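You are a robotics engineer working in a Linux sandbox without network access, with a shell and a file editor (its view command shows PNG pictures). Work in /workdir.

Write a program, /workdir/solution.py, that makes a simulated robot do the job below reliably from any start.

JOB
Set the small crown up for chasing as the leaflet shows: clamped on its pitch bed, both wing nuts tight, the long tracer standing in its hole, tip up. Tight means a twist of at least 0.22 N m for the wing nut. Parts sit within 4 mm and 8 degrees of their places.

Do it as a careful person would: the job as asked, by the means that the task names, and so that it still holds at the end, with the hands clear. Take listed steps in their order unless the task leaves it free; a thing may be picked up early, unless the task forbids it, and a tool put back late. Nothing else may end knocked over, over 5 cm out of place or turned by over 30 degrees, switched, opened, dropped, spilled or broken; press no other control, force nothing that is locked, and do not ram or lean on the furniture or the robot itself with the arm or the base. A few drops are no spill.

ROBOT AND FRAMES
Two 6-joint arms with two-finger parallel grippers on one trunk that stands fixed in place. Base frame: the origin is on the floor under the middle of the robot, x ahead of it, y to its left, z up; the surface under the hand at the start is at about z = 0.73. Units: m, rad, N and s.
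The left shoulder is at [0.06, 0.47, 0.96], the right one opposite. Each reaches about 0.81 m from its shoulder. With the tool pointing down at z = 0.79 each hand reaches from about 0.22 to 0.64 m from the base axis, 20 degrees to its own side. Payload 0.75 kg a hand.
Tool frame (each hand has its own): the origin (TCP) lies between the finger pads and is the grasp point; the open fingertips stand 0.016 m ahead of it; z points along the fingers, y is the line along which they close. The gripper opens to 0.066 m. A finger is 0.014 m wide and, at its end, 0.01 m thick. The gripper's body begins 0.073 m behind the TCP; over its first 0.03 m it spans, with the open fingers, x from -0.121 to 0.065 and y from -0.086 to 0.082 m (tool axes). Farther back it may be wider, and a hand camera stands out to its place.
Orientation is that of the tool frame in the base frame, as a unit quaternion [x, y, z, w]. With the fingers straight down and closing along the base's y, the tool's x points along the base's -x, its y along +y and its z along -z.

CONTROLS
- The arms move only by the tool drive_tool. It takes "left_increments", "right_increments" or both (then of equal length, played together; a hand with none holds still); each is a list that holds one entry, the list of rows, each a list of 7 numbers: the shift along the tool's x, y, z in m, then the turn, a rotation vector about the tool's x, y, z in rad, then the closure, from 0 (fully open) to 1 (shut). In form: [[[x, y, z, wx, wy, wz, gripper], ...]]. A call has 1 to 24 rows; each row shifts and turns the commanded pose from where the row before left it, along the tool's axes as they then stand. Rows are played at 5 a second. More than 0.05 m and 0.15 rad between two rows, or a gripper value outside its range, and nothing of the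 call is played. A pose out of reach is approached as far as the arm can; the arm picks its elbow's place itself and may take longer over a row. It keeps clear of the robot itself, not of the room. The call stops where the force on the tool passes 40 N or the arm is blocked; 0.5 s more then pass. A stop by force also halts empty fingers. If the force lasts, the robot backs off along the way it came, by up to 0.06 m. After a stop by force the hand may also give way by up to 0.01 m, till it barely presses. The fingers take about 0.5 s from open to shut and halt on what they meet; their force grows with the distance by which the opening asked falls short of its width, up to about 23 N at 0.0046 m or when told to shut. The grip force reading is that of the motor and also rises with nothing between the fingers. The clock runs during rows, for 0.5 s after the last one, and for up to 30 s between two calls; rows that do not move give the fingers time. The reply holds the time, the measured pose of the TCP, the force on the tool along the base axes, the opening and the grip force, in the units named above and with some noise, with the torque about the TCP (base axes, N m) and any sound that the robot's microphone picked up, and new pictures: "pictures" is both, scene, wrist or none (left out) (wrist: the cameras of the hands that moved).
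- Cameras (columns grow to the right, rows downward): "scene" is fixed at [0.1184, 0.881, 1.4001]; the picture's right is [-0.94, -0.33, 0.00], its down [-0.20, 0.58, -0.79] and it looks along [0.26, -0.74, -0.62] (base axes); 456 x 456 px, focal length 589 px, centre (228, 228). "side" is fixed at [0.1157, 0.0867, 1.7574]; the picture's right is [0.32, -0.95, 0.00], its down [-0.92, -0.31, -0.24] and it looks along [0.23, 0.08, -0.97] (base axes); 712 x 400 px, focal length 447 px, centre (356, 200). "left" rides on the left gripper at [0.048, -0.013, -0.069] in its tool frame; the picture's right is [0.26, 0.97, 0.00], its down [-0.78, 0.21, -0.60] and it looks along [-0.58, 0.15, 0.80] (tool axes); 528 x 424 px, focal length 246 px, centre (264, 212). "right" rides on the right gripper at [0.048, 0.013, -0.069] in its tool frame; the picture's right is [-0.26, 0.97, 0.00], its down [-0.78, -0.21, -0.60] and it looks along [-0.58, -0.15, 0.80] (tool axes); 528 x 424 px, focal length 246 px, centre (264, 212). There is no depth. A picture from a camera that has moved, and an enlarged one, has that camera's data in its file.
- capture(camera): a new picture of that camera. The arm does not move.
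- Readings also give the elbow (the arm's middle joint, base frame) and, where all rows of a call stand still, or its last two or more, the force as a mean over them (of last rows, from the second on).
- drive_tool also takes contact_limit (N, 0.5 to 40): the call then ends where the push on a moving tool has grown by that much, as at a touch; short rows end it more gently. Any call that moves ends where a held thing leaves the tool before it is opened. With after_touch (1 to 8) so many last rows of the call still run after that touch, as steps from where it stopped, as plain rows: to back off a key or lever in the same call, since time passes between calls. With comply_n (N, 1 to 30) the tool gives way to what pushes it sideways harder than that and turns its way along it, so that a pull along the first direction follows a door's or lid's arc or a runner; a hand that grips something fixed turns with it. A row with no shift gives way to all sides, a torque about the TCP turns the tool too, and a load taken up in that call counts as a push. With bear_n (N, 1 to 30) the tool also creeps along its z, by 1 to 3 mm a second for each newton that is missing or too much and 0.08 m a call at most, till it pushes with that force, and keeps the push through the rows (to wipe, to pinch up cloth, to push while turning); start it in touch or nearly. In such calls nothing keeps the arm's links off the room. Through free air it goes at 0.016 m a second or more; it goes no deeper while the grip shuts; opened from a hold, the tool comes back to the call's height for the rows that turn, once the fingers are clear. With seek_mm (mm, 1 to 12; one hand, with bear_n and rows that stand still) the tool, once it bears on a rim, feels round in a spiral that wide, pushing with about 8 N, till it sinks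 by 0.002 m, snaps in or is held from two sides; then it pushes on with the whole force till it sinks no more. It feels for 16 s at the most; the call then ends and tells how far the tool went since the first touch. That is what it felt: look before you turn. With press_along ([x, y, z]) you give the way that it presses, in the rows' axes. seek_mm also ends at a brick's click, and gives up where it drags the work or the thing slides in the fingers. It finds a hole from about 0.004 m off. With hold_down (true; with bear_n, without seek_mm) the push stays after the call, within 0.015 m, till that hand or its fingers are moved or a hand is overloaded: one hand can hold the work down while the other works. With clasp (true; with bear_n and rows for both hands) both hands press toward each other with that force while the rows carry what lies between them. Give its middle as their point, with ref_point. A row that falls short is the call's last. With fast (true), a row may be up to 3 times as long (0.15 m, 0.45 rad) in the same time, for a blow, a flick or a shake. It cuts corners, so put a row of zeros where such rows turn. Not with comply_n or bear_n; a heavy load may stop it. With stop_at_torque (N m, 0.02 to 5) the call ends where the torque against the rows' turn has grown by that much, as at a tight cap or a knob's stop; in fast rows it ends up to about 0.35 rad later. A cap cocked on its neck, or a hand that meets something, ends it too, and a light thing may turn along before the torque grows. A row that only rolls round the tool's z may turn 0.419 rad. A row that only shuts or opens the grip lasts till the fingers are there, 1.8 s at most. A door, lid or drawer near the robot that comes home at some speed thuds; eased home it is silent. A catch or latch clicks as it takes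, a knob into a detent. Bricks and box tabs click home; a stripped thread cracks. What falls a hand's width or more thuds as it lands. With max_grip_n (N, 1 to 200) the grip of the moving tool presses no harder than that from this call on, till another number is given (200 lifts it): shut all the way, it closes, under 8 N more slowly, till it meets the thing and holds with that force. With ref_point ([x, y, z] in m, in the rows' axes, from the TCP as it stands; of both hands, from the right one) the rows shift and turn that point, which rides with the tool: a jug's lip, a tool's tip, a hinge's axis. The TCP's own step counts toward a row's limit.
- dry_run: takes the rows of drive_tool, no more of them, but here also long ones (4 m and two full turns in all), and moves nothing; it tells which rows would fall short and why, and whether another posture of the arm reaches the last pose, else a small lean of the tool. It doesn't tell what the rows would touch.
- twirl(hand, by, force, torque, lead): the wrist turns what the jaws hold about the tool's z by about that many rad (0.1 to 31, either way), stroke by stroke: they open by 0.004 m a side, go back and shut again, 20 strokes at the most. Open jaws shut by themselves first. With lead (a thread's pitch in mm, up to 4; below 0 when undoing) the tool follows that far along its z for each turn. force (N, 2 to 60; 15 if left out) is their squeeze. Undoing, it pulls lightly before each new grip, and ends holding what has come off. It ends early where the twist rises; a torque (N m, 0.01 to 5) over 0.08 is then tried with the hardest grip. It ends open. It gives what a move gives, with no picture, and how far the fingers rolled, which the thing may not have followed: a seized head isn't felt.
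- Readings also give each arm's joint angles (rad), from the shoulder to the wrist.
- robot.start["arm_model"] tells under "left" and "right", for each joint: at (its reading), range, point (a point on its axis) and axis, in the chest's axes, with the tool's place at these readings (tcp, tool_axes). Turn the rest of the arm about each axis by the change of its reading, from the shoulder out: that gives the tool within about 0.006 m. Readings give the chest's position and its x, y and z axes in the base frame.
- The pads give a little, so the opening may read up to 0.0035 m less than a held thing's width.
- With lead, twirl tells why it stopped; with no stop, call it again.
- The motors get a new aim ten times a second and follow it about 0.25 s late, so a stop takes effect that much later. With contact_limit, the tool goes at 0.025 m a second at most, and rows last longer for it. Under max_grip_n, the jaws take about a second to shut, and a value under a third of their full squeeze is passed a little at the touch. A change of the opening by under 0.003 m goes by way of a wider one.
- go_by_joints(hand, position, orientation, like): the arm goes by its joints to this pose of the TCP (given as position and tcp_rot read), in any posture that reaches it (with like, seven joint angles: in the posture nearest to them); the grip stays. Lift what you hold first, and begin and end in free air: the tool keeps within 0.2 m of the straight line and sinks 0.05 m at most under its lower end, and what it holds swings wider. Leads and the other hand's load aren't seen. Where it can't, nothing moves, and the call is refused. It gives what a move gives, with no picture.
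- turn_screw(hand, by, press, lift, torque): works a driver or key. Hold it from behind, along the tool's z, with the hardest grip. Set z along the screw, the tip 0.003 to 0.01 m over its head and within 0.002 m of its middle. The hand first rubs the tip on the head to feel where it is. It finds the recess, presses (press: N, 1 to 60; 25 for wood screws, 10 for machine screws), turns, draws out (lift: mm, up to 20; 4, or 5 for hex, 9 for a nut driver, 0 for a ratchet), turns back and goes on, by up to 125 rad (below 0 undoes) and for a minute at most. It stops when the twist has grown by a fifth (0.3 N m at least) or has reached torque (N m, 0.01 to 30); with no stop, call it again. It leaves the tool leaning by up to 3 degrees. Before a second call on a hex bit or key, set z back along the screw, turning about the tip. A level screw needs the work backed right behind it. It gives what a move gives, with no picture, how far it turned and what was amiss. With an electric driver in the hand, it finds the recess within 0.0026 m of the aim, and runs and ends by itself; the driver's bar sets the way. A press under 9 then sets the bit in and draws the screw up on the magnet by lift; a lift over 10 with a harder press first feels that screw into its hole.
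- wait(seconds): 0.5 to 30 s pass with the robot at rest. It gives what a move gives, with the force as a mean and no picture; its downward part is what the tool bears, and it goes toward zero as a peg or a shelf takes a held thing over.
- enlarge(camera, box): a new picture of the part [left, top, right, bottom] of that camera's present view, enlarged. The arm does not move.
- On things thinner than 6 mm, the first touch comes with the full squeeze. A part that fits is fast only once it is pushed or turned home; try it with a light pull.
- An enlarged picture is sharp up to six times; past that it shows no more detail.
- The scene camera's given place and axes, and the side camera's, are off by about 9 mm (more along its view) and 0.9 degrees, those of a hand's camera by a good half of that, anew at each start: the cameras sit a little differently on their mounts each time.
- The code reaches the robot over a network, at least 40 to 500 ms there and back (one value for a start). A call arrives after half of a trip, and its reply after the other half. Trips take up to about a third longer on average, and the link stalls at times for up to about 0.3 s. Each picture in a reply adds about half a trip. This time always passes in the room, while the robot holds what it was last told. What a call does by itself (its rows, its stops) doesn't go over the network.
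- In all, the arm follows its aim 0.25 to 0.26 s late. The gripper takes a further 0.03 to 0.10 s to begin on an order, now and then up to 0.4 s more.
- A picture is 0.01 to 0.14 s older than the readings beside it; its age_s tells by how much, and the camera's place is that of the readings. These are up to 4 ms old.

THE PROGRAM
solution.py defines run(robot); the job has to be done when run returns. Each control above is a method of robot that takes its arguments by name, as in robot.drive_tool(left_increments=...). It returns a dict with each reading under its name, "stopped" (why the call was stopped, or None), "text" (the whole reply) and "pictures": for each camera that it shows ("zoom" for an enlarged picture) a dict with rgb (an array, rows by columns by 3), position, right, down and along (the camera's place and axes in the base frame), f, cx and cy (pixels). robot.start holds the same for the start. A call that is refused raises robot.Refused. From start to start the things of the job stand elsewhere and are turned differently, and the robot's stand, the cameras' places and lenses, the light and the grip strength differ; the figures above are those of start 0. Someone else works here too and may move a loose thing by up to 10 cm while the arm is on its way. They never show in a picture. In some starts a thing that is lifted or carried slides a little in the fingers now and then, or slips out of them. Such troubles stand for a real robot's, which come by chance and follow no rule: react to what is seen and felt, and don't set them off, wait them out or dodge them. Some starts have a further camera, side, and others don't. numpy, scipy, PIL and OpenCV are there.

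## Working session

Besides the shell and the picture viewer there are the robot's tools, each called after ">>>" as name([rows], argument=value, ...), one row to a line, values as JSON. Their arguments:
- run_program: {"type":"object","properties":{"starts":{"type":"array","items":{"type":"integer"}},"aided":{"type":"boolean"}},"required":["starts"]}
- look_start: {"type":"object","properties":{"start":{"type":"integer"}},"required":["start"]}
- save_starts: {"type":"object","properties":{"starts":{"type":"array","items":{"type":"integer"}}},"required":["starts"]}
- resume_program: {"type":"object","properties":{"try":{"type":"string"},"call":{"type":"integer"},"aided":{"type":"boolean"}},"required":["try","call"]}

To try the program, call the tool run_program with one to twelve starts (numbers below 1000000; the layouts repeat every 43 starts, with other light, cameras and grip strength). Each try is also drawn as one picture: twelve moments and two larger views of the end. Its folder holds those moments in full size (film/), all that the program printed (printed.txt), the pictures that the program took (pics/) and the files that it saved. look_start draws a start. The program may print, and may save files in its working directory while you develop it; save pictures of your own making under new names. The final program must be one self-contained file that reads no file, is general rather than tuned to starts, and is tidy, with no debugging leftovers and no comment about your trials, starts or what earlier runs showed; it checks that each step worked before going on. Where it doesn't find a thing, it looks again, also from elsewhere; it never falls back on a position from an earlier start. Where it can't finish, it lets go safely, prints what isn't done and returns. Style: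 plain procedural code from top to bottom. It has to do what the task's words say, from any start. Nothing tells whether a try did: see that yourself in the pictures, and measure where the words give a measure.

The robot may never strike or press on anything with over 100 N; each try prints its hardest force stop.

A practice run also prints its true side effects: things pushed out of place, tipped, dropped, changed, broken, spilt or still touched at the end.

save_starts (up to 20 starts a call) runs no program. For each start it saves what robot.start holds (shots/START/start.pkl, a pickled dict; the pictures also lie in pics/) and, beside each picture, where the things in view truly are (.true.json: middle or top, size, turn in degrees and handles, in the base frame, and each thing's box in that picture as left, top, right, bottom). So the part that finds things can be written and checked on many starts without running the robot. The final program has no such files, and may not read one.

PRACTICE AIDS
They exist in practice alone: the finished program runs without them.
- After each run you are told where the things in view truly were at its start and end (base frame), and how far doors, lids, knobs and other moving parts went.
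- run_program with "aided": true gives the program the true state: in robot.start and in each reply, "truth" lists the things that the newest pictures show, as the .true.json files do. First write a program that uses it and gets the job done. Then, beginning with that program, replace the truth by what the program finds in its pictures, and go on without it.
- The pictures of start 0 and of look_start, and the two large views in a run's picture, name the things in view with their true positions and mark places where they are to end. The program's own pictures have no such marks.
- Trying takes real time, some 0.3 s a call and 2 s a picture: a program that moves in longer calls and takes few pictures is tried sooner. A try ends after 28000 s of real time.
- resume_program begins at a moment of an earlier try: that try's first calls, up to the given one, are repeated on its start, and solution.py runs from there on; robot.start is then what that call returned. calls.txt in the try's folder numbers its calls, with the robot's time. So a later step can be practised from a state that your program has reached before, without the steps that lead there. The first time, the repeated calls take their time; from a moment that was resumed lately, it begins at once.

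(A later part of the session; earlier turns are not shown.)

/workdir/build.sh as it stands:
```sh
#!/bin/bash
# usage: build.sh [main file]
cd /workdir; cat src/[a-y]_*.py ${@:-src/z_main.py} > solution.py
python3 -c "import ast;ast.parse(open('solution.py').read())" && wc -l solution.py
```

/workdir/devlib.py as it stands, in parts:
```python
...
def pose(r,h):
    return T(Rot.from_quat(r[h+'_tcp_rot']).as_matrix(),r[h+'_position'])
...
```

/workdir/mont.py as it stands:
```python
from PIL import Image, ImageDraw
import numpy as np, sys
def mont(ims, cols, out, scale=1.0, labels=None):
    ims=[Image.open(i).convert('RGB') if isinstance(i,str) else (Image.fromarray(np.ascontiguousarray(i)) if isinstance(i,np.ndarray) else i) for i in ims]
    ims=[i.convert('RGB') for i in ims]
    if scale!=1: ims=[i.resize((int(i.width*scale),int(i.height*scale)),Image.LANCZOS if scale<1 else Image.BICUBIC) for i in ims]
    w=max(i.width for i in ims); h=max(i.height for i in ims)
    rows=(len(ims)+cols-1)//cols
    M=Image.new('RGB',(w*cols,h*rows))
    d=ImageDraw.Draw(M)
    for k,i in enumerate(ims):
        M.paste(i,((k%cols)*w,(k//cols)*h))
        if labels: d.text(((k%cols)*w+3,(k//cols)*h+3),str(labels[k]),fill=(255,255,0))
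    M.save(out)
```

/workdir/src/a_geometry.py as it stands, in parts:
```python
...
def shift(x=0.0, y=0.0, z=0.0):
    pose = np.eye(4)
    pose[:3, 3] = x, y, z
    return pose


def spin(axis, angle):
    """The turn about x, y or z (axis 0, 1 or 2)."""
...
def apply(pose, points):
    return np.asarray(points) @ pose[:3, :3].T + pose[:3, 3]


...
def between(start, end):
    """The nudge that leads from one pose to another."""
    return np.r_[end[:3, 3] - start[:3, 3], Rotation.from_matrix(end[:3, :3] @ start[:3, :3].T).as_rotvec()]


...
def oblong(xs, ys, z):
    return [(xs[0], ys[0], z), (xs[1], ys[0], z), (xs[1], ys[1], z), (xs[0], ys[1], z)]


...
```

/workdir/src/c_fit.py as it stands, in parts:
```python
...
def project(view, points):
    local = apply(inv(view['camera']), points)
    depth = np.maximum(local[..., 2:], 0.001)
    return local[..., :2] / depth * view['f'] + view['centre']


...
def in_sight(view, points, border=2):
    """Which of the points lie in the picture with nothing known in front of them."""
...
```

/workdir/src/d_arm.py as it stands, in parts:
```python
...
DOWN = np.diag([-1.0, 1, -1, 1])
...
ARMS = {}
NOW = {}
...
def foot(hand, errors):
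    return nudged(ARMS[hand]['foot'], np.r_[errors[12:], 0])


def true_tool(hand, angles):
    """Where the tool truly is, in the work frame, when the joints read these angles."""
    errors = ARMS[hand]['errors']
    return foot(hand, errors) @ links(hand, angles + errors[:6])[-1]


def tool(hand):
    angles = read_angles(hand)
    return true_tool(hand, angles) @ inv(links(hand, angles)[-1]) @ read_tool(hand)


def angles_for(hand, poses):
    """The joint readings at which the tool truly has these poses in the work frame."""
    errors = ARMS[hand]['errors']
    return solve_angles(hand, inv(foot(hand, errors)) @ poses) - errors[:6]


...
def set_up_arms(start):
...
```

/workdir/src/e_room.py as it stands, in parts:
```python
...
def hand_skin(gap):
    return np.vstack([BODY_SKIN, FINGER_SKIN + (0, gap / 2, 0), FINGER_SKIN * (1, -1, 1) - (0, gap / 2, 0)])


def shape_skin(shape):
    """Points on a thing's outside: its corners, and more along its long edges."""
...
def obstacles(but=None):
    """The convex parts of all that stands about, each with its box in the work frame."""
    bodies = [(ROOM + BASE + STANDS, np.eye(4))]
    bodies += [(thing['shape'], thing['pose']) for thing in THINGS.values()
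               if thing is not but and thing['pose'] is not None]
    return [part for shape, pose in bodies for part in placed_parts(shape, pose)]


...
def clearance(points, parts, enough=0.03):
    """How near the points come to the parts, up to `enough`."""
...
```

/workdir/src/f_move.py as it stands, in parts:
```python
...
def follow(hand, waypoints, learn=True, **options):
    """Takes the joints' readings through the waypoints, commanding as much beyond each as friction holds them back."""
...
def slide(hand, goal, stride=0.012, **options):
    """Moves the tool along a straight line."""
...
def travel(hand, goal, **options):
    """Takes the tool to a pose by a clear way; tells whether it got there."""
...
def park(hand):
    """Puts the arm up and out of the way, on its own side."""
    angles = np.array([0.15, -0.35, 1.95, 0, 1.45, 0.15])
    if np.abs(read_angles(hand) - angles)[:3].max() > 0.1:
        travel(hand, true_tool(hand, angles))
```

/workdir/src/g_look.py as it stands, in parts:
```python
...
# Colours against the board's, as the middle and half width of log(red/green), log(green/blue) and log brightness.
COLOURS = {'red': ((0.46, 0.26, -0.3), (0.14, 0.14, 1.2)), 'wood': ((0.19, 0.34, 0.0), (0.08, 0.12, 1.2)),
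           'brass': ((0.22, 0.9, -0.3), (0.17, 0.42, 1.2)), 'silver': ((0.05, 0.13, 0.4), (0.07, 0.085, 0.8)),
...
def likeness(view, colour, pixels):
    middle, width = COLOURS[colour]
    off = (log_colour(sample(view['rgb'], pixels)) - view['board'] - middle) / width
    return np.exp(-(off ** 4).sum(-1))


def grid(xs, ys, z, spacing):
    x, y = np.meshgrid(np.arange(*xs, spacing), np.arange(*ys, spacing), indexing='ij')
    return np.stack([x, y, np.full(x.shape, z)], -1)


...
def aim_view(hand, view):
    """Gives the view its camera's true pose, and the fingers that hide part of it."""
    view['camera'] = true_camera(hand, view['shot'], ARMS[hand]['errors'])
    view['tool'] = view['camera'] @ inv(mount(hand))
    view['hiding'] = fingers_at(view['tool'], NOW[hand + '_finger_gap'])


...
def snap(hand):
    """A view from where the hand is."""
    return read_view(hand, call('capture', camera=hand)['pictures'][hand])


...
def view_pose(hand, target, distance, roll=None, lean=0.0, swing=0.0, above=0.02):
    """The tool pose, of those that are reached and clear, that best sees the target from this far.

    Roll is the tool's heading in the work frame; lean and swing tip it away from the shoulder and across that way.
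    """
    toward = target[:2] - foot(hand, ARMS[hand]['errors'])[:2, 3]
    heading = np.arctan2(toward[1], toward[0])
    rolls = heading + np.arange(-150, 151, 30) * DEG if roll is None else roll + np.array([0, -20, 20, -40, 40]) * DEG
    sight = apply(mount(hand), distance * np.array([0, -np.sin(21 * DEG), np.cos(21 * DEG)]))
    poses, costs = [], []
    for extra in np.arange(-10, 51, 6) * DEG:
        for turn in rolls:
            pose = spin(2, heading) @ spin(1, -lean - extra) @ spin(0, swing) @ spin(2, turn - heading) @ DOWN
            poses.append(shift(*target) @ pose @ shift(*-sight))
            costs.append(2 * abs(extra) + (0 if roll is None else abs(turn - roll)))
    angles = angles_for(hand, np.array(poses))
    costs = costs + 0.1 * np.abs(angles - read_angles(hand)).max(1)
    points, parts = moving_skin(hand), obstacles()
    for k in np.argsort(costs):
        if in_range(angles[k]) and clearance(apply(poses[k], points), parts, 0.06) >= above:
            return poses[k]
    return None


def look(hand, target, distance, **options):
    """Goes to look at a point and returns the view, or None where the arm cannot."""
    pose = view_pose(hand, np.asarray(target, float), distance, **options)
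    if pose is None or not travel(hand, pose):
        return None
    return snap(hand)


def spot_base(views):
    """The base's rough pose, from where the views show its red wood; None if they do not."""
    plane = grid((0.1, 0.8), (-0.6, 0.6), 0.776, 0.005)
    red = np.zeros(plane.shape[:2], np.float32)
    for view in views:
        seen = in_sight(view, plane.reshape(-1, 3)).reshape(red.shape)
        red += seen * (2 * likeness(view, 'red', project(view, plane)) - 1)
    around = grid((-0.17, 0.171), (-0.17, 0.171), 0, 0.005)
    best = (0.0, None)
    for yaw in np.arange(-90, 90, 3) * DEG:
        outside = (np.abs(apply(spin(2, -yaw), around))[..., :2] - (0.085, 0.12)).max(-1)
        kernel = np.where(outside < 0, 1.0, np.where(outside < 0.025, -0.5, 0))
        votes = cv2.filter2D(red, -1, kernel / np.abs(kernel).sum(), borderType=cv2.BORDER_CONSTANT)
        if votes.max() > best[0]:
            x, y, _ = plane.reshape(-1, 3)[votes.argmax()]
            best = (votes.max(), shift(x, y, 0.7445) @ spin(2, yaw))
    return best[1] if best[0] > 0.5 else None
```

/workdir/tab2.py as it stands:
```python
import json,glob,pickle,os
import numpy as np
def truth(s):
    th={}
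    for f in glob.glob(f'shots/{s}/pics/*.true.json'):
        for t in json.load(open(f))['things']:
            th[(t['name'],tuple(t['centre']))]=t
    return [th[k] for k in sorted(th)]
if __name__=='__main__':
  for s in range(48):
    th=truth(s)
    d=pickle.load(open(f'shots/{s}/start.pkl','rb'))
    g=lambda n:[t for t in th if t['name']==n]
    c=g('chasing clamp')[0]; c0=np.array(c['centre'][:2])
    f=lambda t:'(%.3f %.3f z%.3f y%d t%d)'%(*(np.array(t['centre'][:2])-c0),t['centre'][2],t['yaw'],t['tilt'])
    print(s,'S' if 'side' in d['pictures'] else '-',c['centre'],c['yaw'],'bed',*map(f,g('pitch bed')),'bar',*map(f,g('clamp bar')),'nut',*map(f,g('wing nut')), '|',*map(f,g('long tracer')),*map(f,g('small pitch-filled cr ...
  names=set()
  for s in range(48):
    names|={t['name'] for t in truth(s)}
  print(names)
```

View /workdir/pics/m.png

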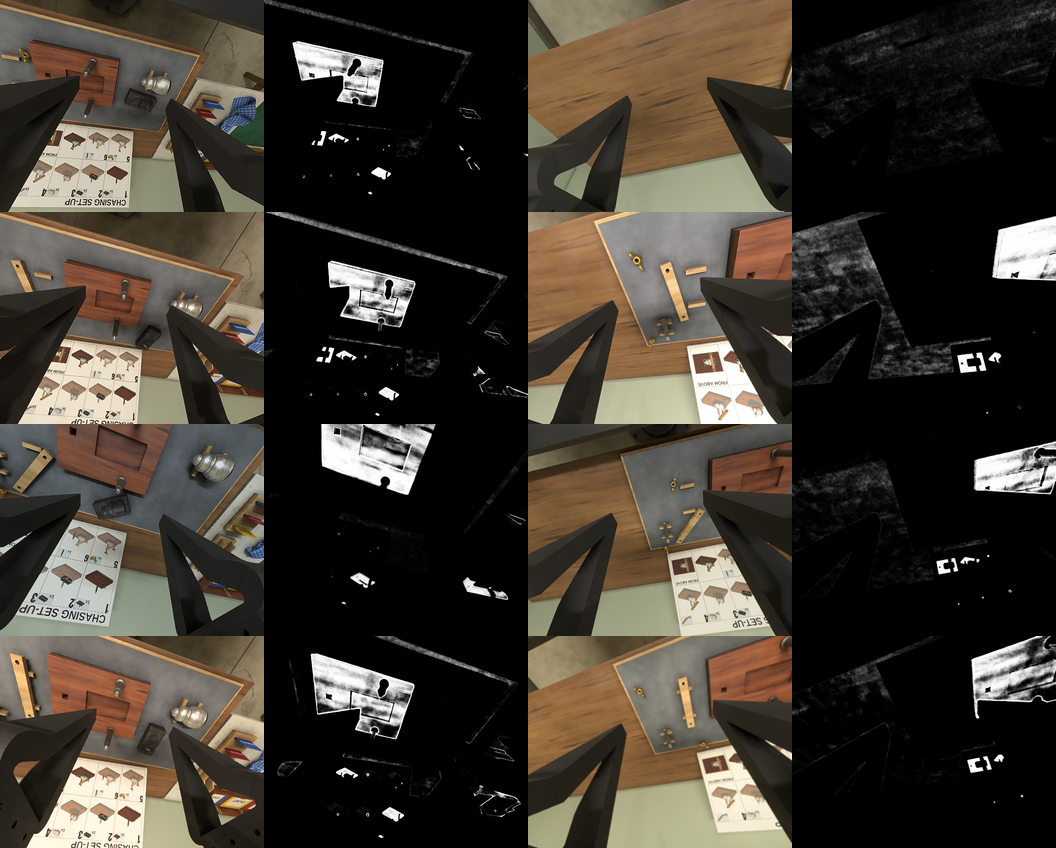

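```bash
cd /workdir && cat exp2.py; cat an10.py | head -60; ls runs; cat runs/009_start0/calls.txt | head -8
```

```text
def jmove(robot,h,q,g=0,n=1,still=0,**kw):
    A=CMD[h];qa=ik(h,A,False)
    P=[A]+[fk(h,qa+(q-qa)*t) for t in np.arange(1,n+1)/n]
    CMD[h]=P[-1]
    return drive(robot,h,[step(a,b,g) for a,b in zip(P,P[1:])]+[[0,0,0,0,0,0,g]]*still,**kw)
def run(robot):
    r=robot.start; LOG.append(('start',{},r))
    D=[]
    h='right'
    for G in (T(down(30),[.42,-.05,.93]),T(down(30),[.36,-.2,.90])):
        r=goto(robot,h,G); q=ik(h,G)
        for t in np.r_[np.arange(0,61,2),np.arange(58,-11,-2),np.arange(-8,31,2)]:
            r=jmove(robot,h,q+t*1e-3); D.append((q+t*1e-3,joints(r,h),pose(r,h),r['clock'],r[h+'_force']))
    pickle.dump(D,open('D.pkl','wb'))
from dev import *
from scipy.optimize import least_squares
out=pickle.load(open('cams.pkl','rb'))
Hn={}
for h in HANDS:
    Hs=[inv(inv(o['B'])@dl.pose(o['r'],h))@o['C0'] for s in out for o in out[s] if o['h']==h]
    Hn[h]=dl.T(Rotation.from_matrix([x[:3,:3] for x in Hs]).mean().as_matrix(),np.mean([x[:3,3] for x in Hs],0))
    if __name__=='__main__': print(h,to_six(Hn[h]).round(5).tolist())
def chain(h,q):
    s=SIDE[h]; F=[]
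    M=shift(.06,-.47*s,.96)@spin(2,s*q[0]); F.append((M,2,s))
    M=M@spin(1,q[1]); F.append((M,1,1))
    M=M@shift(.06,0,.3)@spin(1,q[2]); F.append((M,1,1))
    M=M@shift(0,0,.3)@spin(2,s*q[3]); F.append((M,2,s))
    M=M@spin(1,q[4]); F.append((M,1,1))
    M=M@spin(2,s*q[5]); F.append((M,2,s))
    return M@shift(0,0,.2),F
def torques(h,q):
    M,F=chain(h,q)
    masses=[(1,.8,apply(F[1][0],[.01,0,.2])),(2,.5,apply(F[2][0],[0,0,.12])),(3,.4,apply(F[3][0],[0,0,-.04])),(4,.15,apply(F[4][0],[0,0,.05])),(5,.65,apply(M,[-.015,0,-.09]))]
    return np.array([sum(np.cross(p-A[:3,3],[0,0,-9.81*m])@A[:3,k]*s for j,m,p in masses if j>=i) for i,(A,k,s) in enumerate(F)])
def data(s,h):
    D=[o for o in out[s] if o['h']==h and o['sc']>.68 and o['n']>200]
    for o in D:
        o['qq']=dl.ik(h,o['B']@o['C0']@inv(Hn[h]),False); o['tau']=torques(h,o['qq'])
        cov=np.linalg.inv(o['info']); o['L']=np.linalg.cholesky(np.linalg.inv(cov+np.diag([.0003]*3+[.002]*3)**2)).T
    return D
def pred(h,o,x,feat):
    d=x[:6]+feat(o,x[18:])
    return to_pose(x[12:18])@inv(o['B'])@chain(h,o['qq']+d)[0]@Hn[h]@to_pose(x[6:12])
def solve(h,D,feat,sig):
    sig=np.r_[[.03]*6,[.005]*3,[.01]*3,[.002]*3,[.001]*3,sig]
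    f=lambda x:np.concatenate([o['L']@(lambda C:to_six(C@inv(o['C'])))(pred(h,o,x,feat)) for o in D]+[x/sig])
    r=least_squares(f,np.zeros(len(sig)),x_scale=sig)
    E=np.array([between(pred(h,o,r.x,feat)@inv(Hn[h]),o['C']@inv(Hn[h])) for o in D])
    return r.x,E,np.sqrt(2*r.cost/len(D)/6)
if __name__=='__main__':
  for s in out:
    for h in HANDS:
        D=data(s,h)
        for name,feat,sig in (('off',lambda o,y:0,[]),('flex',lambda o,y:o['tau']*y,[.01,.01,.01,.03,.03,.03]),('flex+sign',lambda o,y:o['tau']*y[:6]+np.tanh(o['tau']/.02)*y[6:],[.01,.01,.01,.03,.03,.03]+[.01]*6)):
            x,E,c=solve(h,D,feat,sig)
            print(s,h[0],len(D),name,'%.2f'%c,'rms',(E[:,:3].std(0)*1e3).round(1),(E[:,3:].std(0)/DEG).round(2),'d',(x[:6]*1e3).round(),'X',(x[6:12]*1e3).round(1),'B',(x[12:15]*1e3).round(1),'k',(x[18:]*1e3).round())
004_start0
005_start3
006_start3
007_start3
008_start3
009_start0
009_start16
009_start23
009_start9
010_start3
010_start9
1 3.9 s drive_tool
2 9.1 s drive_tool
3 10.8 s drive_tool
4 12.7 s drive_tool
5 16.3 s wait
6 18.3 s drive_tool
7 20.3 s drive_tool
8 23.2 s drive_tool
```

```bash
cd /workdir && python3 - <<'E'
s=open('src/g_look.py').read()
i=s.index('def spot_base')
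s=s[:i]+'''def spot_base(views, floor):
    """The base's rough pose, from where the views show its red wood near the floor pose; None if they do not."""
    plane = apply(floor, grid((-0.35, 0.35), (-0.6, 0.6), 0.031, 0.005))
    red = np.zeros(plane.shape[:2], np.float32)
    for view in views:
        seen = in_sight(view, plane.reshape(-1, 3)).reshape(red.shape)
        red += seen * (2 * likeness(view, 'red', project(view, plane)) - 1)
    around = grid((-0.17, 0.171), (-0.17, 0.171), 0, 0.005)
    best = (0.3, None)
    for yaw in np.arange(-90, 90, 3) * DEG:
        outside = (np.abs(apply(spin(2, -yaw), around))[..., :2] - (0.085, 0.12)).max(-1)
        kernel = np.where(outside < 0, 1.0, np.where(outside < 0.025, -0.5, 0))
        votes = cv2.filter2D(red, -1, kernel / np.abs(kernel).sum(), borderType=cv2.BORDER_CONSTANT)
        if votes.max() > best[0]:
            x, y, _ = plane.reshape(-1, 3)[votes.argmax()]
            best = (votes.max(), shift(x, y, floor[2, 3]) @ spin(2, yaw))
    return best[1]


def find_base(start):
    """Looks for the base, sweeping the arms over the table if need be, and makes its frame the work frame."""
    views = [read_view(hand, start['pictures'][hand]) for hand in HANDS]
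    for hand, turn in ((None, 0), ('left', 0.6), ('right', 0.6), ('left', 1.0), ('right', 1.0), ('left', 0.2)):
        if hand:
            park(OTHER[hand])
            follow(hand, [np.array([turn, 0.2, 1.35, 0, 1.45, 0])], rest=1)
            views.append(snap(hand))
        base = spot_base(views, shift(0.45, 0, 0.7445))
        if base is not None:
            for arm in ARMS.values():
                arm['foot'] = inv(base) @ arm['foot']
            return True
    return False


def calibrate(hand):
    """Learns the arm's errors by looking at the base from many sides; tells whether they are known well enough."""
    arm = ARMS[hand]
    park(OTHER[hand])
    for distance, roll, lean, swing in ((0.36, 0, 0, 0), (0.33, 70, 0, 12), (0.27, 130, 15, 25), (0.26, 10, 35, 0),
                                        (0.27, -130, 15, -25), (0.3, -70, 0, -12), (0.22, 0, 0, 0),
                                        (0.33, 40, 20, -20), (0.33, -40, 20, 20), (0.3, 100, 0, 0), (0.3, -100, 0, 0)):
        view = look(hand, (0, 0.015, 0.04), distance, roll=heading(hand, (0, 0)) + roll * DEG, lean=lean * DEG,
                    swing=swing * DEG, above=0.05)
        base = None if view is None or arm['sightings'] else spot_base([view], np.eye(4))
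        if base is not None:
            arm['foot'] = inv(base) @ arm['foot']
            aim_view(hand, view)
        if view is not None:
            sight_base(hand, view)
        if len(arm['sightings']) >= 7:
            break
    return len(arm['sightings']) >= 4
'''
s=s.replace("'red': ((0.46, 0.26, -0.3), (0.14, 0.14, 1.2))","'red': ((0.52, 0.27, -0.3), (0.19, 0.17, 1.2))")
s=s.replace('''    toward = target[:2] - foot(hand, ARMS[hand]['errors'])[:2, 3]
    heading = np.arctan2(toward[1], toward[0])
    rolls = heading + np''','''    out = heading(hand, target)
    rolls = out + np''').replace("pose = spin(2, heading) @ spin(1, -lean - extra) @ spin(0, swing) @ spin(2, turn - heading) @ DOWN","pose = spin(2, out) @ spin(1, -lean - extra) @ spin(0, swing) @ spin(2, turn - out) @ DOWN")
open('src/g_look.py','w').write(s)
s=open('src/d_arm.py').read()
s=s.replace('''def true_tool(''','''def heading(hand, place):
    """The way from the arm's shoulder to a place, as an angle in the work frame."""
    x, y = np.asarray(place)[:2] - ARMS[hand]['foot'][:2, 3]
    return np.arctan2(y, x)


def true_tool(''')
open('src/d_arm.py','w').write(s)
E
mkdir -p exp; cat > exp/harness.py <<'E'


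# ================= dev harness
import pickle, time, os, traceback
np.set_printoptions(precision=2, suppress=True, linewidth=200)
LOG = []; COUNT = {'n': 0}; VIEWS = []; TRUTH = {}
_call = call
def call(control, **a):
    r = _call(control, **a); COUNT['n'] += 1
    LOG.append((control, a, {k: v for k, v in r.items() if k != 'pictures'}))
    if r.get('stopped'): print('  [%d %s] STOP' % (COUNT['n'], control), r['stopped'])
    if r.get('truth'): TRUTH['last'] = r['truth']
    return r
_read_view = read_view
def read_view(hand, picture):
    v = _read_view(hand, picture)
    VIEWS.append(dict(hand=hand, n=COUNT['n'], rgb=picture['rgb'], f=picture['f'], cx=picture['cx'], cy=picture['cy'], shot=v['shot'], gap=NOW[hand + '_finger_gap'], errors=ARMS[hand]['errors'].copy(), foot=ARMS[hand]['foot'].copy(), board=v['board'], mount=ARMS[hand]['mount'],
        things={k: (None if t['pose'] is None else t['pose'].copy()) for k, t in THINGS.items()}, truth=TRUTH.get('last'),
        held=None if ARMS[hand]['held'] is None else (ARMS[hand]['held']['name'], ARMS[hand]['held']['in_hand'].copy())))
    return v
def checkpoint(name):
    pickle.dump((ARMS, THINGS, {k: v for k, v in NOW.items() if k != 'pictures'}, COUNT['n'], TRUTH), open(f'ck_{name}.pkl', 'wb'))
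    print('CK', name, 'call', COUNT['n'], 't', NOW['clock'])
def restore(path):
    a, t, n, COUNT['n'], tr = pickle.load(open('/workdir/runs/' + path, 'rb'))
    ARMS.update(a); THINGS.update(t); NOW.update(n); TRUTH.update(tr)
def fmt(pose):
    return '%s %s' % ((pose[:3, 3] * 1e3).round(1), Rotation.from_matrix(pose[:3, :3]).as_euler('xyz', degrees=True).round(1))
def show(hand, tag=''):
    print(tag, '#%d t%.0f' % (COUNT['n'], NOW['clock']), fmt(tool(hand) @ inv(DOWN)), 'F', NOW[hand + '_force'], 'T', NOW[hand + '_torque'], 'gap', NOW[hand + '_finger_gap'], NOW[hand + '_gripper_force'])
def run(robot):
    ROBOT['robot'] = robot
    if robot.start.get('truth'): TRUTH['start'] = TRUTH['last'] = robot.start['truth']
    try:
        main(robot)
    except Exception:
        print(traceback.format_exc())
    pickle.dump((LOG, VIEWS), open('log.pkl', 'wb'))
E
cat > exp/e1.py <<'E'
_sb=sight_base
def sight_base(hand,view):
    c=view['camera'].copy(); ok=_sb(hand,view); print('  sight',hand,ok,(between(c,view['camera'])*1e3).round(1)); return ok
def main(robot):
    set_up_arms(robot.start)
    print(find_base(robot.start))
    for hand in HANDS:
        print(hand, calibrate(hand), (ARMS[hand]['errors']*1e3).round())
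        t=time.process_time()
        for g in (shift(-.068,.046,.17)@spin(2,heading(hand,(0,0)))@DOWN, shift(0,-.06,.09)@spin(2,heading(hand,(0,0)))@DOWN):
            print(travel(hand,g),(between(tool(hand),g)*1e3).round(1))
            for k in range(4):
                slide(hand,g,rest=1); print('   ',(between(tool(hand),g)*1e3).round(1))
        print(time.process_time()-t)
    checkpoint('cal')
E
./build.sh exp/harness.py exp/e1.py
```

```text
880 solution.py
```

>>> run_program(starts=[3,5], aided=true)

```text
start 3: the program ran to its end; ended at 107 s after 48 calls; force stops 0; side effects: none; picture: runs/011_start3/film.png
truly, at the start (base frame, m): pitch bed middle [0.498, 0.236, 0.76], turned 175.0 degrees; small pitch-filled crown middle [0.377, 0.297, 0.78], turned 0.0 degrees; clamp bar middle [0.437, -0.138, 0.761], turned -90.0 degrees; long tracer middle [0.55, -0.233, 0.764], turned -90.0 degrees; wing nut middle [0.356, -0.27, 0.756], turned 34.0 degrees; wing nut middle [0.621, -0.103, 0.756], turned -128.0 degrees; chasing clamp middle [0.417, 0.052, 0.807], turned -90.0 degrees; grey work board middle [0.452, 0.052, 0.747], turned -90.0 degrees
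truly, at the end (base frame, m): pitch bed middle [0.498, 0.236, 0.76], turned 175.0 degrees; small pitch-filled crown middle [0.377, 0.297, 0.78], turned 0.0 degrees; clamp bar middle [0.437, -0.138, 0.761], turned -90.0 degrees; long tracer middle [0.55, -0.233, 0.764], turned -90.0 degrees; wing nut middle [0.356, -0.27, 0.756], turned 34.0 degrees; wing nut middle [0.621, -0.103, 0.756], turned -128.0 degrees; chasing clamp middle [0.417, 0.052, 0.807], turned -90.0 degrees; grey work board middle [0.452, 0.052, 0.747], turned -90.0 degrees; blue name plate middle [0.417, 0.555, 0.766], turned -90.0 degrees; red name plate middle [0.465, 0.555, 0.766], turned -90.0 degrees; leaflet middle [0.77, 0.081, 0.863], turned -87.0 degrees; plate block middle [0.465, 0.555, 0.74], turned -90.0 degrees; yellow name plate middle [0.513, 0.555, 0.766], turned -90.0 degrees; blue work board middle [0.595, 0.052, 0.487], turned -90.0 degrees
True
  sight left True [ -3.8   8.3   0.9 -22.1  -1.9  16.1]
  sight left True [ 0.4  1.4  0.1 -9.  -2.3 -2.7]
  sight left True [-0.1  0.7  0.3 -3.3  0.9 -1.6]
  sight left True [-1.3 -0.5 -0.4 -0.1 -2.  -1.5]
  sight left True [-0.4  0.9 -0.3 -1.  -1.3 -0.4]
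  sight left True [-0.   0.3 -0.1 -0.5  0.  -0. ]
  sight left True [-0.   0.1  0.  -0.4 -0.   0.1]
left True [  2.  -2.   0.   7. -24.  17.  -3.   0.   0.   3.   1.  -0.  -5.  15.  -0.  -0.   1.]
True [1.2 0.8 2.1 6.2 2.9 4.6]
    [ 2.1 -1.4  0.5 -7.8 -4.  -4.3]
    [ 0.1  1.1 -0.6  1.   0.8 -4.2]
    [-1.3  0.7 -0.7  3.6  1.9 -1.6]
    [ 0.2 -1.  -0.9 -5.2 -2.8  4.7]
False [  68.2 -107.   -80.9   -5.2   -2.8    4.7]
    [  0.7  -2.    4.4 -15.4 -11.9  -1.5]
    [-0.5 -1.3  0.5 -1.4 -0.8 -1.8]
    [ 0.2  0.1  0.4  0.3  2.8 -1.9]
    [ 0.   0.8 -3.3  4.   1.1 -1.7]
0.07460486499999996
  sight right True [ -4.7  14.2  -2.4 -30.4  -9.4  -4.6]
  sight right True [ 1.4  7.5 -0.1 -5.   6.7  1.4]
  sight right True [ 2.5  0.7 -2.1 -1.7 10.7  4.2]
  sight right True [ 0.7  0.9 -0.1  2.4  2.2  0. ]
  sight right True [ 0.4 -0.7  0.3  2.3  0.9  0.9]
  sight right True [-0.6 -0.2 -0.1 -0.  -0.  -0.4]
  sight right True [-0.1  0.  -0.1 -0.  -0.4 -0. ]
right True [ 57.   3.  -6. -33.  24.  55.  -1.  -2.   1.  -3.  -7.  -2.  17.   3.  -2.  -0.   0.]
False [ -37.9   66.2   -8.2 -201.5  137.2   11.7]
    [ 27.6  58.   49.4 116.5 -60.6   2.7]
    [ 33.9  68.9  70.  190.8 -99.7   2.6]
    [ 28.9  55.4  46.8  98.4 -52.    1.6]
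    [ 32.2  59.   53.4 125.6 -64.3   0.9]
True [  1.5   3.6   4.8  15.3 -10.4   0.7]
    [ 4.7 -2.3  0.4 -3.8 -9.3 -3.8]
    [ 2.8 -1.7 -1.6  2.1  0.8 -6.2]
    [ 0.2 -1.1 -0.6 -6.9  0.4 -0.2]
    [ 0.8 -0.5  1.6 -4.1 -0.4  0.5]
0.1294551109999995
CK cal call 48 t 107.0

start 5: the program ran to its end; ended at 86 s after 48 calls; force stops 0; side effects: none; picture: runs/011_start5/film.png
truly, at the start (base frame, m): pitch bed middle [0.551, 0.228, 0.76], turned -116.0 degrees; small pitch-filled crown middle [0.377, 0.247, 0.78], turned 0.0 degrees; clamp bar middle [0.437, -0.188, 0.761], turned -90.0 degrees; long tracer middle [0.55, -0.283, 0.764], turned -90.0 degrees; wing nut middle [0.472, -0.24, 0.756], turned -99.0 degrees; wing nut middle [0.563, -0.067, 0.756], turned 132.0 degrees; chasing clamp middle [0.417, 0.002, 0.807], turned -90.0 degrees; grey work board middle [0.452, 0.002, 0.747], turned -90.0 degrees; leaflet middle [0.768, 0.037, 0.863], turned -92.0 degrees; blue name plate middle [0.417, 0.505, 0.766], turned -90.0 degrees; red name plate middle [0.465, 0.505, 0.766], turned -90.0 degrees
truly, at the end (base frame, m): pitch bed middle [0.551, 0.228, 0.76], turned -116.0 degrees; small pitch-filled crown middle [0.376, 0.247, 0.78], turned 0.0 degrees; clamp bar middle [0.437, -0.188, 0.761], turned -90.0 degrees; long tracer middle [0.55, -0.283, 0.764], turned -90.0 degrees; wing nut middle [0.472, -0.24, 0.756], turned -99.0 degrees; wing nut middle [0.563, -0.067, 0.756], turned 132.0 degrees; chasing clamp middle [0.417, 0.002, 0.807], turned -90.0 degrees; grey work board middle [0.452, 0.002, 0.747], turned -90.0 degrees; blue name plate middle [0.417, 0.505, 0.766], turned -90.0 degrees; red name plate middle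 [0.465, 0.505, 0.766], turned -90.0 degrees; yellow name plate middle [0.513, 0.505, 0.766], turned -90.0 degrees; plate block middle [0.465, 0.505, 0.74], turned -90.0 degrees; leaflet middle [0.768, 0.037, 0.863], turned -92.0 degrees; blue checked cloth middle [0.503, 0.681, 0.747]; divider middle [0.665, 0.478, 0.768], turned -90.0 degrees
True
  sight left True [ 23.8  15.2   6.9 -15.5  47.2 -39.4]
  sight left True [-0.2 -6.4 -0.7 -2.4  0.5 -1.4]
  sight left True [ 0.7 -2.6 -0.7  5.3  0.2  3.9]
  sight left True [-1.  -0.3 -0.7 -0.4  0.4 -2.9]
  sight left True [ 0.3  0.7 -0.2 -1.2 -1.3 -0.4]
  sight left True [ 0.   0.4 -0.2 -0.5  0.4 -0.2]
  sight left True [ 0.3  0.1  0.  -0.5  0.7  0.1]
left True [ -6.  -4.  -1.  45.  20. -31.   1.  -3.  -6.   2.  -2.   0.  29.   8.   0.  -0.   1.]
True [ 0.6 -2.   0.2  5.6  8.   5.3]
    [ 1.2 -1.3 -1.2  1.5 -1.3 -1.3]
    [ 0.1  0.4 -0.   1.5 -1.3 -1.1]
    [-1.3 -0.2  0.1 -5.   3.8  1.6]
    [ 0.3  0.9  0.9  4.1 -0.3 -1.3]
False [  68.3 -105.1  -79.1    4.1   -0.3   -1.3]
    [  34.4  -55.8   40.5 -123.2  -79.7   -6.4]
    [  34.5  -55.9   40.5 -120.5  -78.7   -6.8]
    [  35.9  -57.8   40.4 -123.9  -86.    -9.2]
    [  38.5  -61.4   40.6 -136.8  -99.9  -11.2]
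0.10683765699999981
  sight right True [ -6.5  10.1  -1.9 -20.  -29.3   0.4]
  sight right True [-1.6 -5.3 -0.2 -1.9 -8.5 -0.3]
  sight right True [ 1.  -1.3 -1.3  1.6  5.4  0.2]
  sight right True [-0.3  0.  -0.5  1.4 -0.2 -0.9]
  sight right True [ 0.9 -0.9  0.4  2.4  1.9  1. ]
  sight right True [-0.1 -0.  -0.  -0.1  0.1 -0.3]
  sight right True [-0.3 -0.3 -0.2  0.5 -0.4  0. ]
right True [ 12.  -0.  -1. -36.  -5.   5.   6.  -1.   0.   3.  -4.  -3.  -3.   4.  -2.   0.   0.]
False [ -52.2   57.2  -11.6 -116.9   81.8    6.1]
    [ 13.4  24.   44.9 135.1 -71.4   1.8]
    [ 12.4  18.8  36.3 101.7 -63.8   0.1]
    [ 3.4  5.8  0.3 -3.7  5.7 -1.7]
    [ 10.5  17.   32.8  86.5 -51.2  -0.9]
True [ -2.5   3.1  -6.4 -18.8  18.2  -0.5]
    [ -0.5   2.7  -2.3 -14.4  13.8   1.1]
    [ -0.3   0.2  -1.1 -11.6   4.1   1.5]
    [ 0.1  0.2 -0.1  5.6 -2.7 -2.3]
    [ 1.  -0.8  1.9 -1.7 -1.9 -1.9]
0.14957642899999968
CK cal call 48 t 85.7
```

```bash
cd /workdir
cat > src/h_parts.py <<'E'


# ---------------------------------------------------------------- the loose parts: how they rest, are held and end

PINCH = np.array([3.5, 0, 10]) * MM
ALONG_X = spin(2, 90 * DEG) @ DOWN
LYING = spin(1, 90 * DEG)


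def pinches(point, way, width, leans, cost=0.0):
    """Grasps at a point of a part (mm): `way` turns the tool into the part's frame, and it leans in the fingers' plane."""
    frame = shift(*np.array(point) * MM) @ way
    return [dict(tool=frame @ spin(1, lean * DEG) @ spin(2, flip) @ shift(*-PINCH), width=width * MM, cost=cost)
            for lean in leans for flip in (0, np.pi)]


def turns(pose, count):
    return [pose @ spin(2, 2 * np.pi * k / count) for k in range(count)]


# rests: the poses in which a part lies on a flat top; footprint: the half sizes of what it then stands on;
# rise: how far over its place it is clear of what it is set into.
KINDS = {
    'bed': dict(shape=BED, colour='pitch', rests=[np.eye(4)], footprint=(0.028, 0.055), rise=0.012,
                grasps=pinches((0, 0, 22), ALONG_X, 55.6, range(-50, 51, 10))
                + pinches((0, -8, 22), ALONG_X, 55.6, range(-20, 21, 10), 0.3)),
    'crown': dict(shape=CROWN, colour='silver', rests=[shift(z=0.0265) @ spin(1, 80 * DEG)], footprint=(0.05, 0.05),
                  rise=0.02, grasps=pinches((0, 0, 14), LYING, 57.5, range(-40, 41, 10))),
    'bar': dict(shape=BAR, colour='wood', rests=[shift(z=0.003)], footprint=(0.03, 0.012), rise=0.024,
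                grasps=pinches((0, 0, 6.5), DOWN, 24, range(-40, 41, 10))),
    'nut': dict(shape=NUT, colour='brass', rests=[np.eye(4), shift(z=0.0092) @ spin(0, 99 * DEG)],
                footprint=(0.012, 0.012), rise=0.012,
                grasps=pinches((0, 0, 9.5), DOWN, 17.5, range(-30, 31, 10))
                + pinches((0, 0, 17.5), ALONG_X, 40.8, range(-50, 51, 10), 0.3)),
    'tracer': dict(shape=TRACER, colour='steel', rests=[shift(z=0.0049) @ LYING], footprint=(0.047, 0.005), rise=0.028,
                   grasps=pinches((0, 0, -2), LYING, 9.8, range(-20, 56, 5))
                   + pinches((-3.5, 0, 2), LYING, 9.8, range(-20, 56, 5), 0.4)),
}


def new_thing(name, kind):
    THINGS[name] = dict(KINDS[kind], name=name, kind=kind, pose=None)
    return THINGS[name]
E
cat > src/j_plan.py <<'E'


# ---------------------------------------------------------------- planning grasps and places in between

HOVER = 0.045


def open_gap(grasp):
    return min(grasp['width'] + 0.02, 0.066)


def reach_costs(hand, tools, rise):
    """How awkward these tool poses are for the arm, there and a rise higher; infinite where it cannot take them."""
    angles = [angles_for(hand, shift(z=height) @ tools) for height in (0, rise)]
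    lean = np.arccos(np.clip(-tools[..., 2, 2], -1, 1))
    margin = np.minimum(*(np.minimum(at - LOWEST, HIGHEST - at) for at in angles))
    cost = (lean / 0.7) ** 2 + (np.clip(1 - margin / (0.2, 0.2, 0.35, 0.2, 0.3, 0.3), 0, None) ** 2).sum(-1)
    return np.where((margin > 0.03).all(-1) & (lean < 62 * DEG), cost, np.inf)


def room_cost(grasp, pose, parts):
    """How cramped the open hand is at a grasp of a part in this pose; infinite where it would touch something."""
    at = pose @ grasp['tool']
    points = hand_skin(open_gap(grasp))
    tips = points[:, 2] > 0.005
    points = apply(at, points)
    below = min(clearance(points[tips] + (0, 0, rise), parts) - (rise > 0) * 0.002 for rise in (0, 0.006))
    around = min(clearance(points[~tips] + (0, 0, rise), parts) for rise in (0, 0.015, 0.03))
    if below < 0.0003 or around < 0.003:
        return np.inf
    return max(1 - below / 0.003, 0) ** 2 + 2 * max(1 - around / 0.012, 0) ** 2


def resting_places(thing):
    """Poses in which the part could be put down, on the board or on the base, clear of everything else."""
    spots = [(x, y, 0) for x in np.arange(-0.12, 0.19, 0.03) for y in np.arange(-0.33, 0.34, 0.03)]
    spots += [(x, y, 0.0316) for x in (-0.06, -0.03, 0, 0.03, 0.06) for y in (-0.055, -0.07, -0.085, -0.1)
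              if np.hypot(x, y + 0.085) > 0.025]
    corners = np.array(oblong(*((-half, half) for half in thing['footprint']), 0))
    points = shape_skin(thing['shape'])
    parts = obstacles(thing)
    around = {z: [part for part in parts if part[2][2] > z + 0.002] for z in (0, 0.0316)}
    places = []
    for spot in spots:
        low, high = ((-0.077, -0.115), (0.077, -0.037)) if spot[2] else ((-0.135, -0.355), (0.205, 0.355))
        for place in turns(shift(*spot), 12):
            under = apply(place, corners)[:, :2]
            if (under > low).all() and (under < high).all():
                places += [place @ rest for rest in thing['rests'][:1 + (thing['pose'][2, 2] < 0.5)]
                           if clearance(apply(place @ rest, points), around[spot[2]], 0.013) > 0.012]
    return places


def cheapest_way(costs, goals):
    """The cheapest chain of (pose, hand and grasp, next pose) from pose 0 to one of the poses 1 to `goals`."""
    to_go = np.full(len(costs), np.inf)
    to_go[1:goals + 1] = 0
    stages = []
    for _ in range(3 if len(costs) > goals + 1 else 1):
        setting = costs + to_go[:, None]
        target = setting.argmin(0)
        taking = costs + setting.min(0) + 2
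        stages.append((taking.argmin(1), target))
        to_go = taking.min(1)
        to_go[1:goals + 1] = 0
    way, at = [], 0
    for grasp, target in reversed(stages):
        if at == 0 or at > goals:
            way.append((at, grasp[at], target[grasp[at]]))
            at = way[-1][2]
    return to_go[0], way


def plan(thing, goals, hands=HANDS, shunned=()):
    """The hand, the grasp and the pose for the part's next move toward one of the goals, and whether that is a goal."""
    grasps, parts = thing['grasps'], obstacles(thing)
    tools = np.array([grasp['tool'] for grasp in grasps])
    own = np.tile([grasp['cost'] for grasp in grasps], 2) / 2
    best = None
    for staged in (False, True):
        poses = np.array([thing['pose'], *goals, *(resting_places(thing) if staged else [])])
        costs = own + np.hstack([reach_costs(hand, poses[:, None] @ tools, HOVER) for hand in HANDS])
        for k, hand in enumerate(HANDS):
            if hand not in hands:
                costs[1:len(goals) + 1, k * len(grasps):(k + 1) * len(grasps)] = np.inf
        for hand, grasp in shunned:
            costs[0, HANDS.index(hand) * len(grasps) + grasp] += 1.5
        rooms = {}
        for _ in range(1500):
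            cost, way = cheapest_way(costs, len(goals))
            new = {(pose, k % len(grasps)) for start, k, end in way for pose in (start, end)} - set(rooms)
            if not new or cost == np.inf:
                break
            for pose, k in new:
                rooms[pose, k] = room_cost(grasps[k], poses[pose], parts)
                costs[pose, k::len(grasps)] += rooms[pose, k]
        if cost < np.inf and not new:
            _, k, end = way[0]
            best = dict(hand=HANDS[k // len(grasps)], grasp=k % len(grasps), pose=poses[end], last=end <= len(goals),
                        cost=cost)
            if cost < 4.3:
                break
    return best
E
cat > an19.py <<'E'
from dev import *
from tab2 import truth
import time
def fake(s):
    st=pickle.load(open(f'shots/{s}/start.pkl','rb')); set_up_arms(st); THINGS.clear()
    c=[t for t in truth(s) if t['name']=='chasing clamp'][0]['centre']
    for h in HANDS: ARMS[h]['foot']=shift(-c[0],-c[1],-.745)@ARMS[h]['foot']
    n=0
    for t in truth(s):
        A=shift(*(np.array(t['centre'])-[c[0],c[1],.745])); y=t.get('yaw',0)*DEG
        if t['name']=='pitch bed': new_thing('bed','bed')['pose']=A@spin(2,y+90*DEG)@shift(z=-.015)
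        if t['name']=='clamp bar': new_thing('bar','bar')['pose']=A@spin(2,y+90*DEG)@shift(z=-.004)
        if t['name']=='wing nut':
            n+=1; new_thing('nut%d'%n,'nut')['pose']=A@spin(2,y)@spin(0,t.get('tilt',0)*DEG)@shift(z=-.011)
        if t['name']=='long tracer': new_thing('tracer','tracer')['pose']=A@LYING
        if t['name'].startswith('small pitch'): new_thing('crown','crown')['pose']=A@spin(2,90*DEG)@LYING
    return c
GOALS=dict(bed=[shift(0,.025,.0237)],crown=[shift(0,.0245,.071)@spin(2,90*DEG)@LYING],bar=turns(shift(0,.046,.103),2),nut1=turns(shift(.068,.046,.1225),24),nut2=turns(shift(-.068,.046,.1225),24),tracer=turns(shift(0,-.085,.059),4))
if __name__=='__main__':
  for s in map(int,sys.argv[1:]):
    c=fake(s); print(s,c[:2])
    for n,g in GOALS.items():
        t=THINGS[n]; txt=''; t0=time.time()
        for k in range(4):
            p=plan(t,g)
            if p is None: txt+=' NONE'; t['pose']=g[0]; break
            G=t['grasps'][p['grasp']]
            lean=lambda P:round(np.arccos(np.clip(-(P@G['tool'])[2,2],-1,1))/DEG)
            txt+=' | %s w%d l%d>%d c%.1f'%(p['hand'][0],G['width']*1e3,lean(t['pose']),lean(p['pose']),p['cost'])
            t['pose']=p['pose']
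            if p['last']: break
            txt+=' @%s'%(p['pose'][:3,3]*1e3).round().astype(int).tolist()
        print('  ',n,txt,'%.1fs'%(time.time()-t0))
E
export OMP_NUM_THREADS=1; python3 -c "
from tab2 import truth
print([t for t in truth(18) if t['name']=='wing nut'])"; python3 an19.py 3 0 9 23
```

```text
[{'name': 'wing nut', 'centre': [0.364, -0.295, 0.756], 'size': [0.041, 0.019, 0.022], 'yaw': 152.0, 'tilt': 0, 'foot_top_z': [0.745, 0.767]}, {'name': 'wing nut', 'centre': [0.386, -0.447, 0.738], 'size': [0.041, 0.019, 0.022], 'yaw': -3.0, 'tilt': 98, 'foot_top_z': [0.724, 0.751]}]
3 [0.417, 0.052]
   bed  | l w55 l10>10 c2.4 0.1s
   crown  | l w57 l10>10 c2.5 0.1s
   bar  | r w24 l0>0 c4.0 @[-60, -70, 35] | l w24 l0>0 c2.0 1.1s
   nut1  | r w17 l0>0 c4.1 @[-120, -60, 0] | l w17 l0>0 c2.1 1.6s
   nut2  | r w17 l30>30 c3.7 0.0s
   tracer  NONE 14.9s
0 [0.367, 0.202]
   bed  | l w55 l10>10 c2.4 0.1s
   crown  | l w57 l10>10 c2.5 0.1s
   bar  | l w24 l20>20 c2.6 0.0s
   nut1  | l w40 l0>0 c2.3 0.1s
   nut2  | r w17 l20>20 c5.1 @[-120, -240, 0] | l w17 l0>0 c2.0 2.2s
   tracer  NONE 14.6s
9 [0.417, -0.048]
   bed  NONE 1.0s
   crown  | l w57 l10>10 c2.7 0.0s
   bar  | r w24 l10>10 c2.2 0.0s
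   nut1  | r w17 l20>20 c2.7 0.0s
   nut2  | r w17 l0>0 c2.0 0.0s
   tracer  NONE 17.8s
23 [0.367, -0.098]
   bed  | l w55 l0>0 c5.9 @[60, 210, 0] | r w55 l30>30 c3.9 0.8s
   crown  | l w57 l10>10 c2.9 0.0s
   bar  | r w24 l0>0 c2.0 0.0s
   nut1  | r w40 l0>0 c2.4 0.0s
   nut2  | r w40 l10>10 c2.5 0.1s
   tracer  NONE 15.6s
```

```bash
cd /workdir && cat > an20.py <<'E'
from an19 import *
s=int(sys.argv[1]); n=sys.argv[2]; fake(s); t=THINGS[n]
tools=np.array([g['tool'] for g in t['grasps']]); parts=obstacles(t)
for P in (t['pose'],GOALS[n][0]):
    for h in HANDS: print(h,reach_costs(h,P@tools,HOVER).round(1))
    print('room',np.round([room_cost(g,P,parts) for g in t['grasps']],1))
E
export OMP_NUM_THREADS=1; python3 an20.py 9 bed;  python3 an20.py 9 tracer
```

```text
left [1.9 1.9 1.7 1.7 0.7 0.8 0.2 0.2 0.1 0.2 0.  0.3 inf inf inf inf inf inf inf inf inf inf 0.2 0.2 0.1 0.2 0.  0.3 inf 1.4 inf inf]
right [inf inf inf inf inf inf inf inf inf inf inf inf inf inf inf inf inf inf inf inf inf inf inf inf inf inf inf inf inf inf inf inf]
room [0.  inf 0.  inf 0.  inf 0.  0.1 0.  0.  0.  0.  0.  0.  0.3 0.  inf 0.  inf 0.  inf inf 0.  0.2 0.  0.  0.  0.  0.  0.  0.  0. ]
left [inf inf inf inf inf inf inf inf inf inf inf inf 0.1 0.3 0.2 0.2 0.6 0.6 1.  1.  1.6 1.6 inf inf inf inf inf inf 0.3 0.7 0.2 0.2]
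right [1.6 1.6 1.  1.  0.6 0.6 0.2 0.2 0.1 0.1 0.  0.  inf inf inf inf inf inf inf inf inf inf 0.2 0.2 0.1 0.1 0.  0.  inf 1.1 inf inf]
room [0.  inf 0.  0.  0.  0.  0.2 0.  inf 0.3 inf inf inf inf inf inf inf inf inf inf inf inf 0.  0.  0.5 0.  inf 0.8 inf inf inf inf]
left [inf inf inf inf inf inf inf inf inf inf inf inf inf inf inf inf inf inf inf inf inf inf inf inf inf inf inf inf inf inf inf inf inf inf inf inf inf inf inf inf inf inf inf inf inf inf inf inf inf
 inf inf inf inf inf inf inf inf inf inf inf inf inf inf inf]
right [0.3 0.3 0.1 0.3 0.1 0.4 0.  0.6 0.  0.7 0.  0.8 0.1 inf 0.1 inf 0.6 inf inf inf inf inf inf inf inf inf inf inf inf inf inf inf 0.3 0.3 0.1 0.3 0.1 0.5 0.  0.6 0.  0.7 0.  0.8 0.1 inf 0.2 inf 0.7
 inf inf inf inf inf inf inf inf inf inf inf inf inf inf inf]
room [0.  0.2 0.1 0.1 0.1 0.1 0.2 0.1 0.3 0.1 0.4 0.1 0.5 0.2 inf 0.2 inf 0.2 inf 0.3 inf 0.3 inf 0.4 inf 0.6 inf inf inf inf inf inf 0.  0.  0.  0.  0.  0.  0.  0.  0.  0.  0.  0.  0.2 0.1 inf 0.1 inf
 0.2 inf 0.3 inf 0.4 inf 0.6 inf 0.7 inf inf inf inf inf inf]
left [inf inf inf inf inf inf inf inf inf inf inf inf inf inf inf inf inf inf inf inf inf inf inf inf inf inf inf inf inf inf inf inf inf inf inf inf inf inf inf inf inf inf inf inf inf inf inf inf inf
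 inf inf inf inf inf inf inf inf inf inf inf inf inf inf inf]
right [inf inf inf inf inf inf inf inf inf inf inf inf inf inf inf inf inf inf inf inf 2.2 2.2 1.9 1.9 1.6 1.6 1.3 1.3 1.  1.  0.8 0.8 inf inf inf inf inf inf inf inf inf inf inf inf inf inf inf inf inf
 inf inf inf 2.2 2.2 1.9 1.9 1.6 1.6 1.3 1.3 1.  1.  0.8 0.8]
room [inf inf inf inf inf inf inf inf inf inf inf inf inf inf inf inf 0.9 inf 0.1 inf 0.  inf 0.  0.  0.  0.  0.  0.  0.  0.  0.  0.  inf inf inf inf inf inf inf inf inf inf inf inf inf inf 0.6 inf 0.3
 inf 0.  inf 0.  inf 0.  0.  0.  0.  0.  0.  0.  0.  0.  0. ]
```

```bash
cd /workdir && cat > an21.py <<'E'
from an19 import *
fake(9); t=THINGS['bed']; parts=obstacles(t)
for k in range(8,22):
    g=t['grasps'][k]; at=GOALS['bed'][0]@g['tool']; sk=hand_skin(.061); pts=apply(at,sk)
    d=np.array([(pts@f[:,:3].T+f[:,3]).max(1) for f,_,_ in parts]); i,j=np.unravel_index(d.argmin(),d.shape)
    print(k,(at[:3,2]).round(2),(at[:3,0]).round(2),round(d.min()*1e3,1),i,(sk[j]*1e3).round(),(pts[j]*1e3).round())
E
export OMP_NUM_THREADS=1; python3 an21.py
```

```text
8 [ 0.    0.17 -0.98] [-0.   -0.98 -0.17] 4.8 7 [-26.  56. -46.] [-56.  45. 106.]
9 [ 0.    0.17 -0.98] [-0.    0.98  0.17] 7.4 4 [-1. 30. 16.] [30. 21. 39.]
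10 [ 0.  0. -1.] [-0. -1.  0.] 3.9 8 [-15.  64. -72.] [-64.  44. 128.]
11 [ 0.  0. -1.] [-0.  1.  0.] 3.9 8 [ 25. -64. -72.] [-64.  46. 128.]
12 [-0.   -0.17 -0.98] [-0.   -0.98  0.17] 1.4 11 [ -5. -64. -72.] [ 64.  48. 125.]
13 [-0.   -0.17 -0.98] [-0.    0.98 -0.17] 2.7 8 [ 15. -64. -72.] [-64.  51. 124.]
14 [-0.   -0.34 -0.94] [-0.   -0.94  0.34] 2.8 8 [  5.  64. -72.] [-64.  52. 123.]
15 [-0.   -0.34 -0.94] [-0.    0.94 -0.34] 1.9 8 [ -5. -64. -72.] [-64.  45. 126.]
16 [-0.   -0.5  -0.87] [-0.   -0.87  0.5 ] 3.7 8 [ 25.  64. -72.] [-64.  47. 127.]
17 [-0.   -0.5  -0.87] [-0.    0.87 -0.5 ] 3.2 11 [-15.  64. -72.] [ 64.  50. 126.]
18 [-0.   -0.64 -0.77] [-0.   -0.77  0.64] 4.0 7 [ 24.  56. -52.] [-56.  49. 106.]
19 [-0.   -0.64 -0.77] [-0.    0.77 -0.64] 4.5 7 [-15. -56. -52.] [-56.  50. 105.]
20 [-0.   -0.77 -0.64] [-0.   -0.64  0.77] -6.0 23 [-121.   32. -138.] [-32. 218.  45.]
21 [-0.   -0.77 -0.64] [-0.    0.64 -0.77] 5.0 7 [-26. -56. -46.] [-56.  49. 104.]
```

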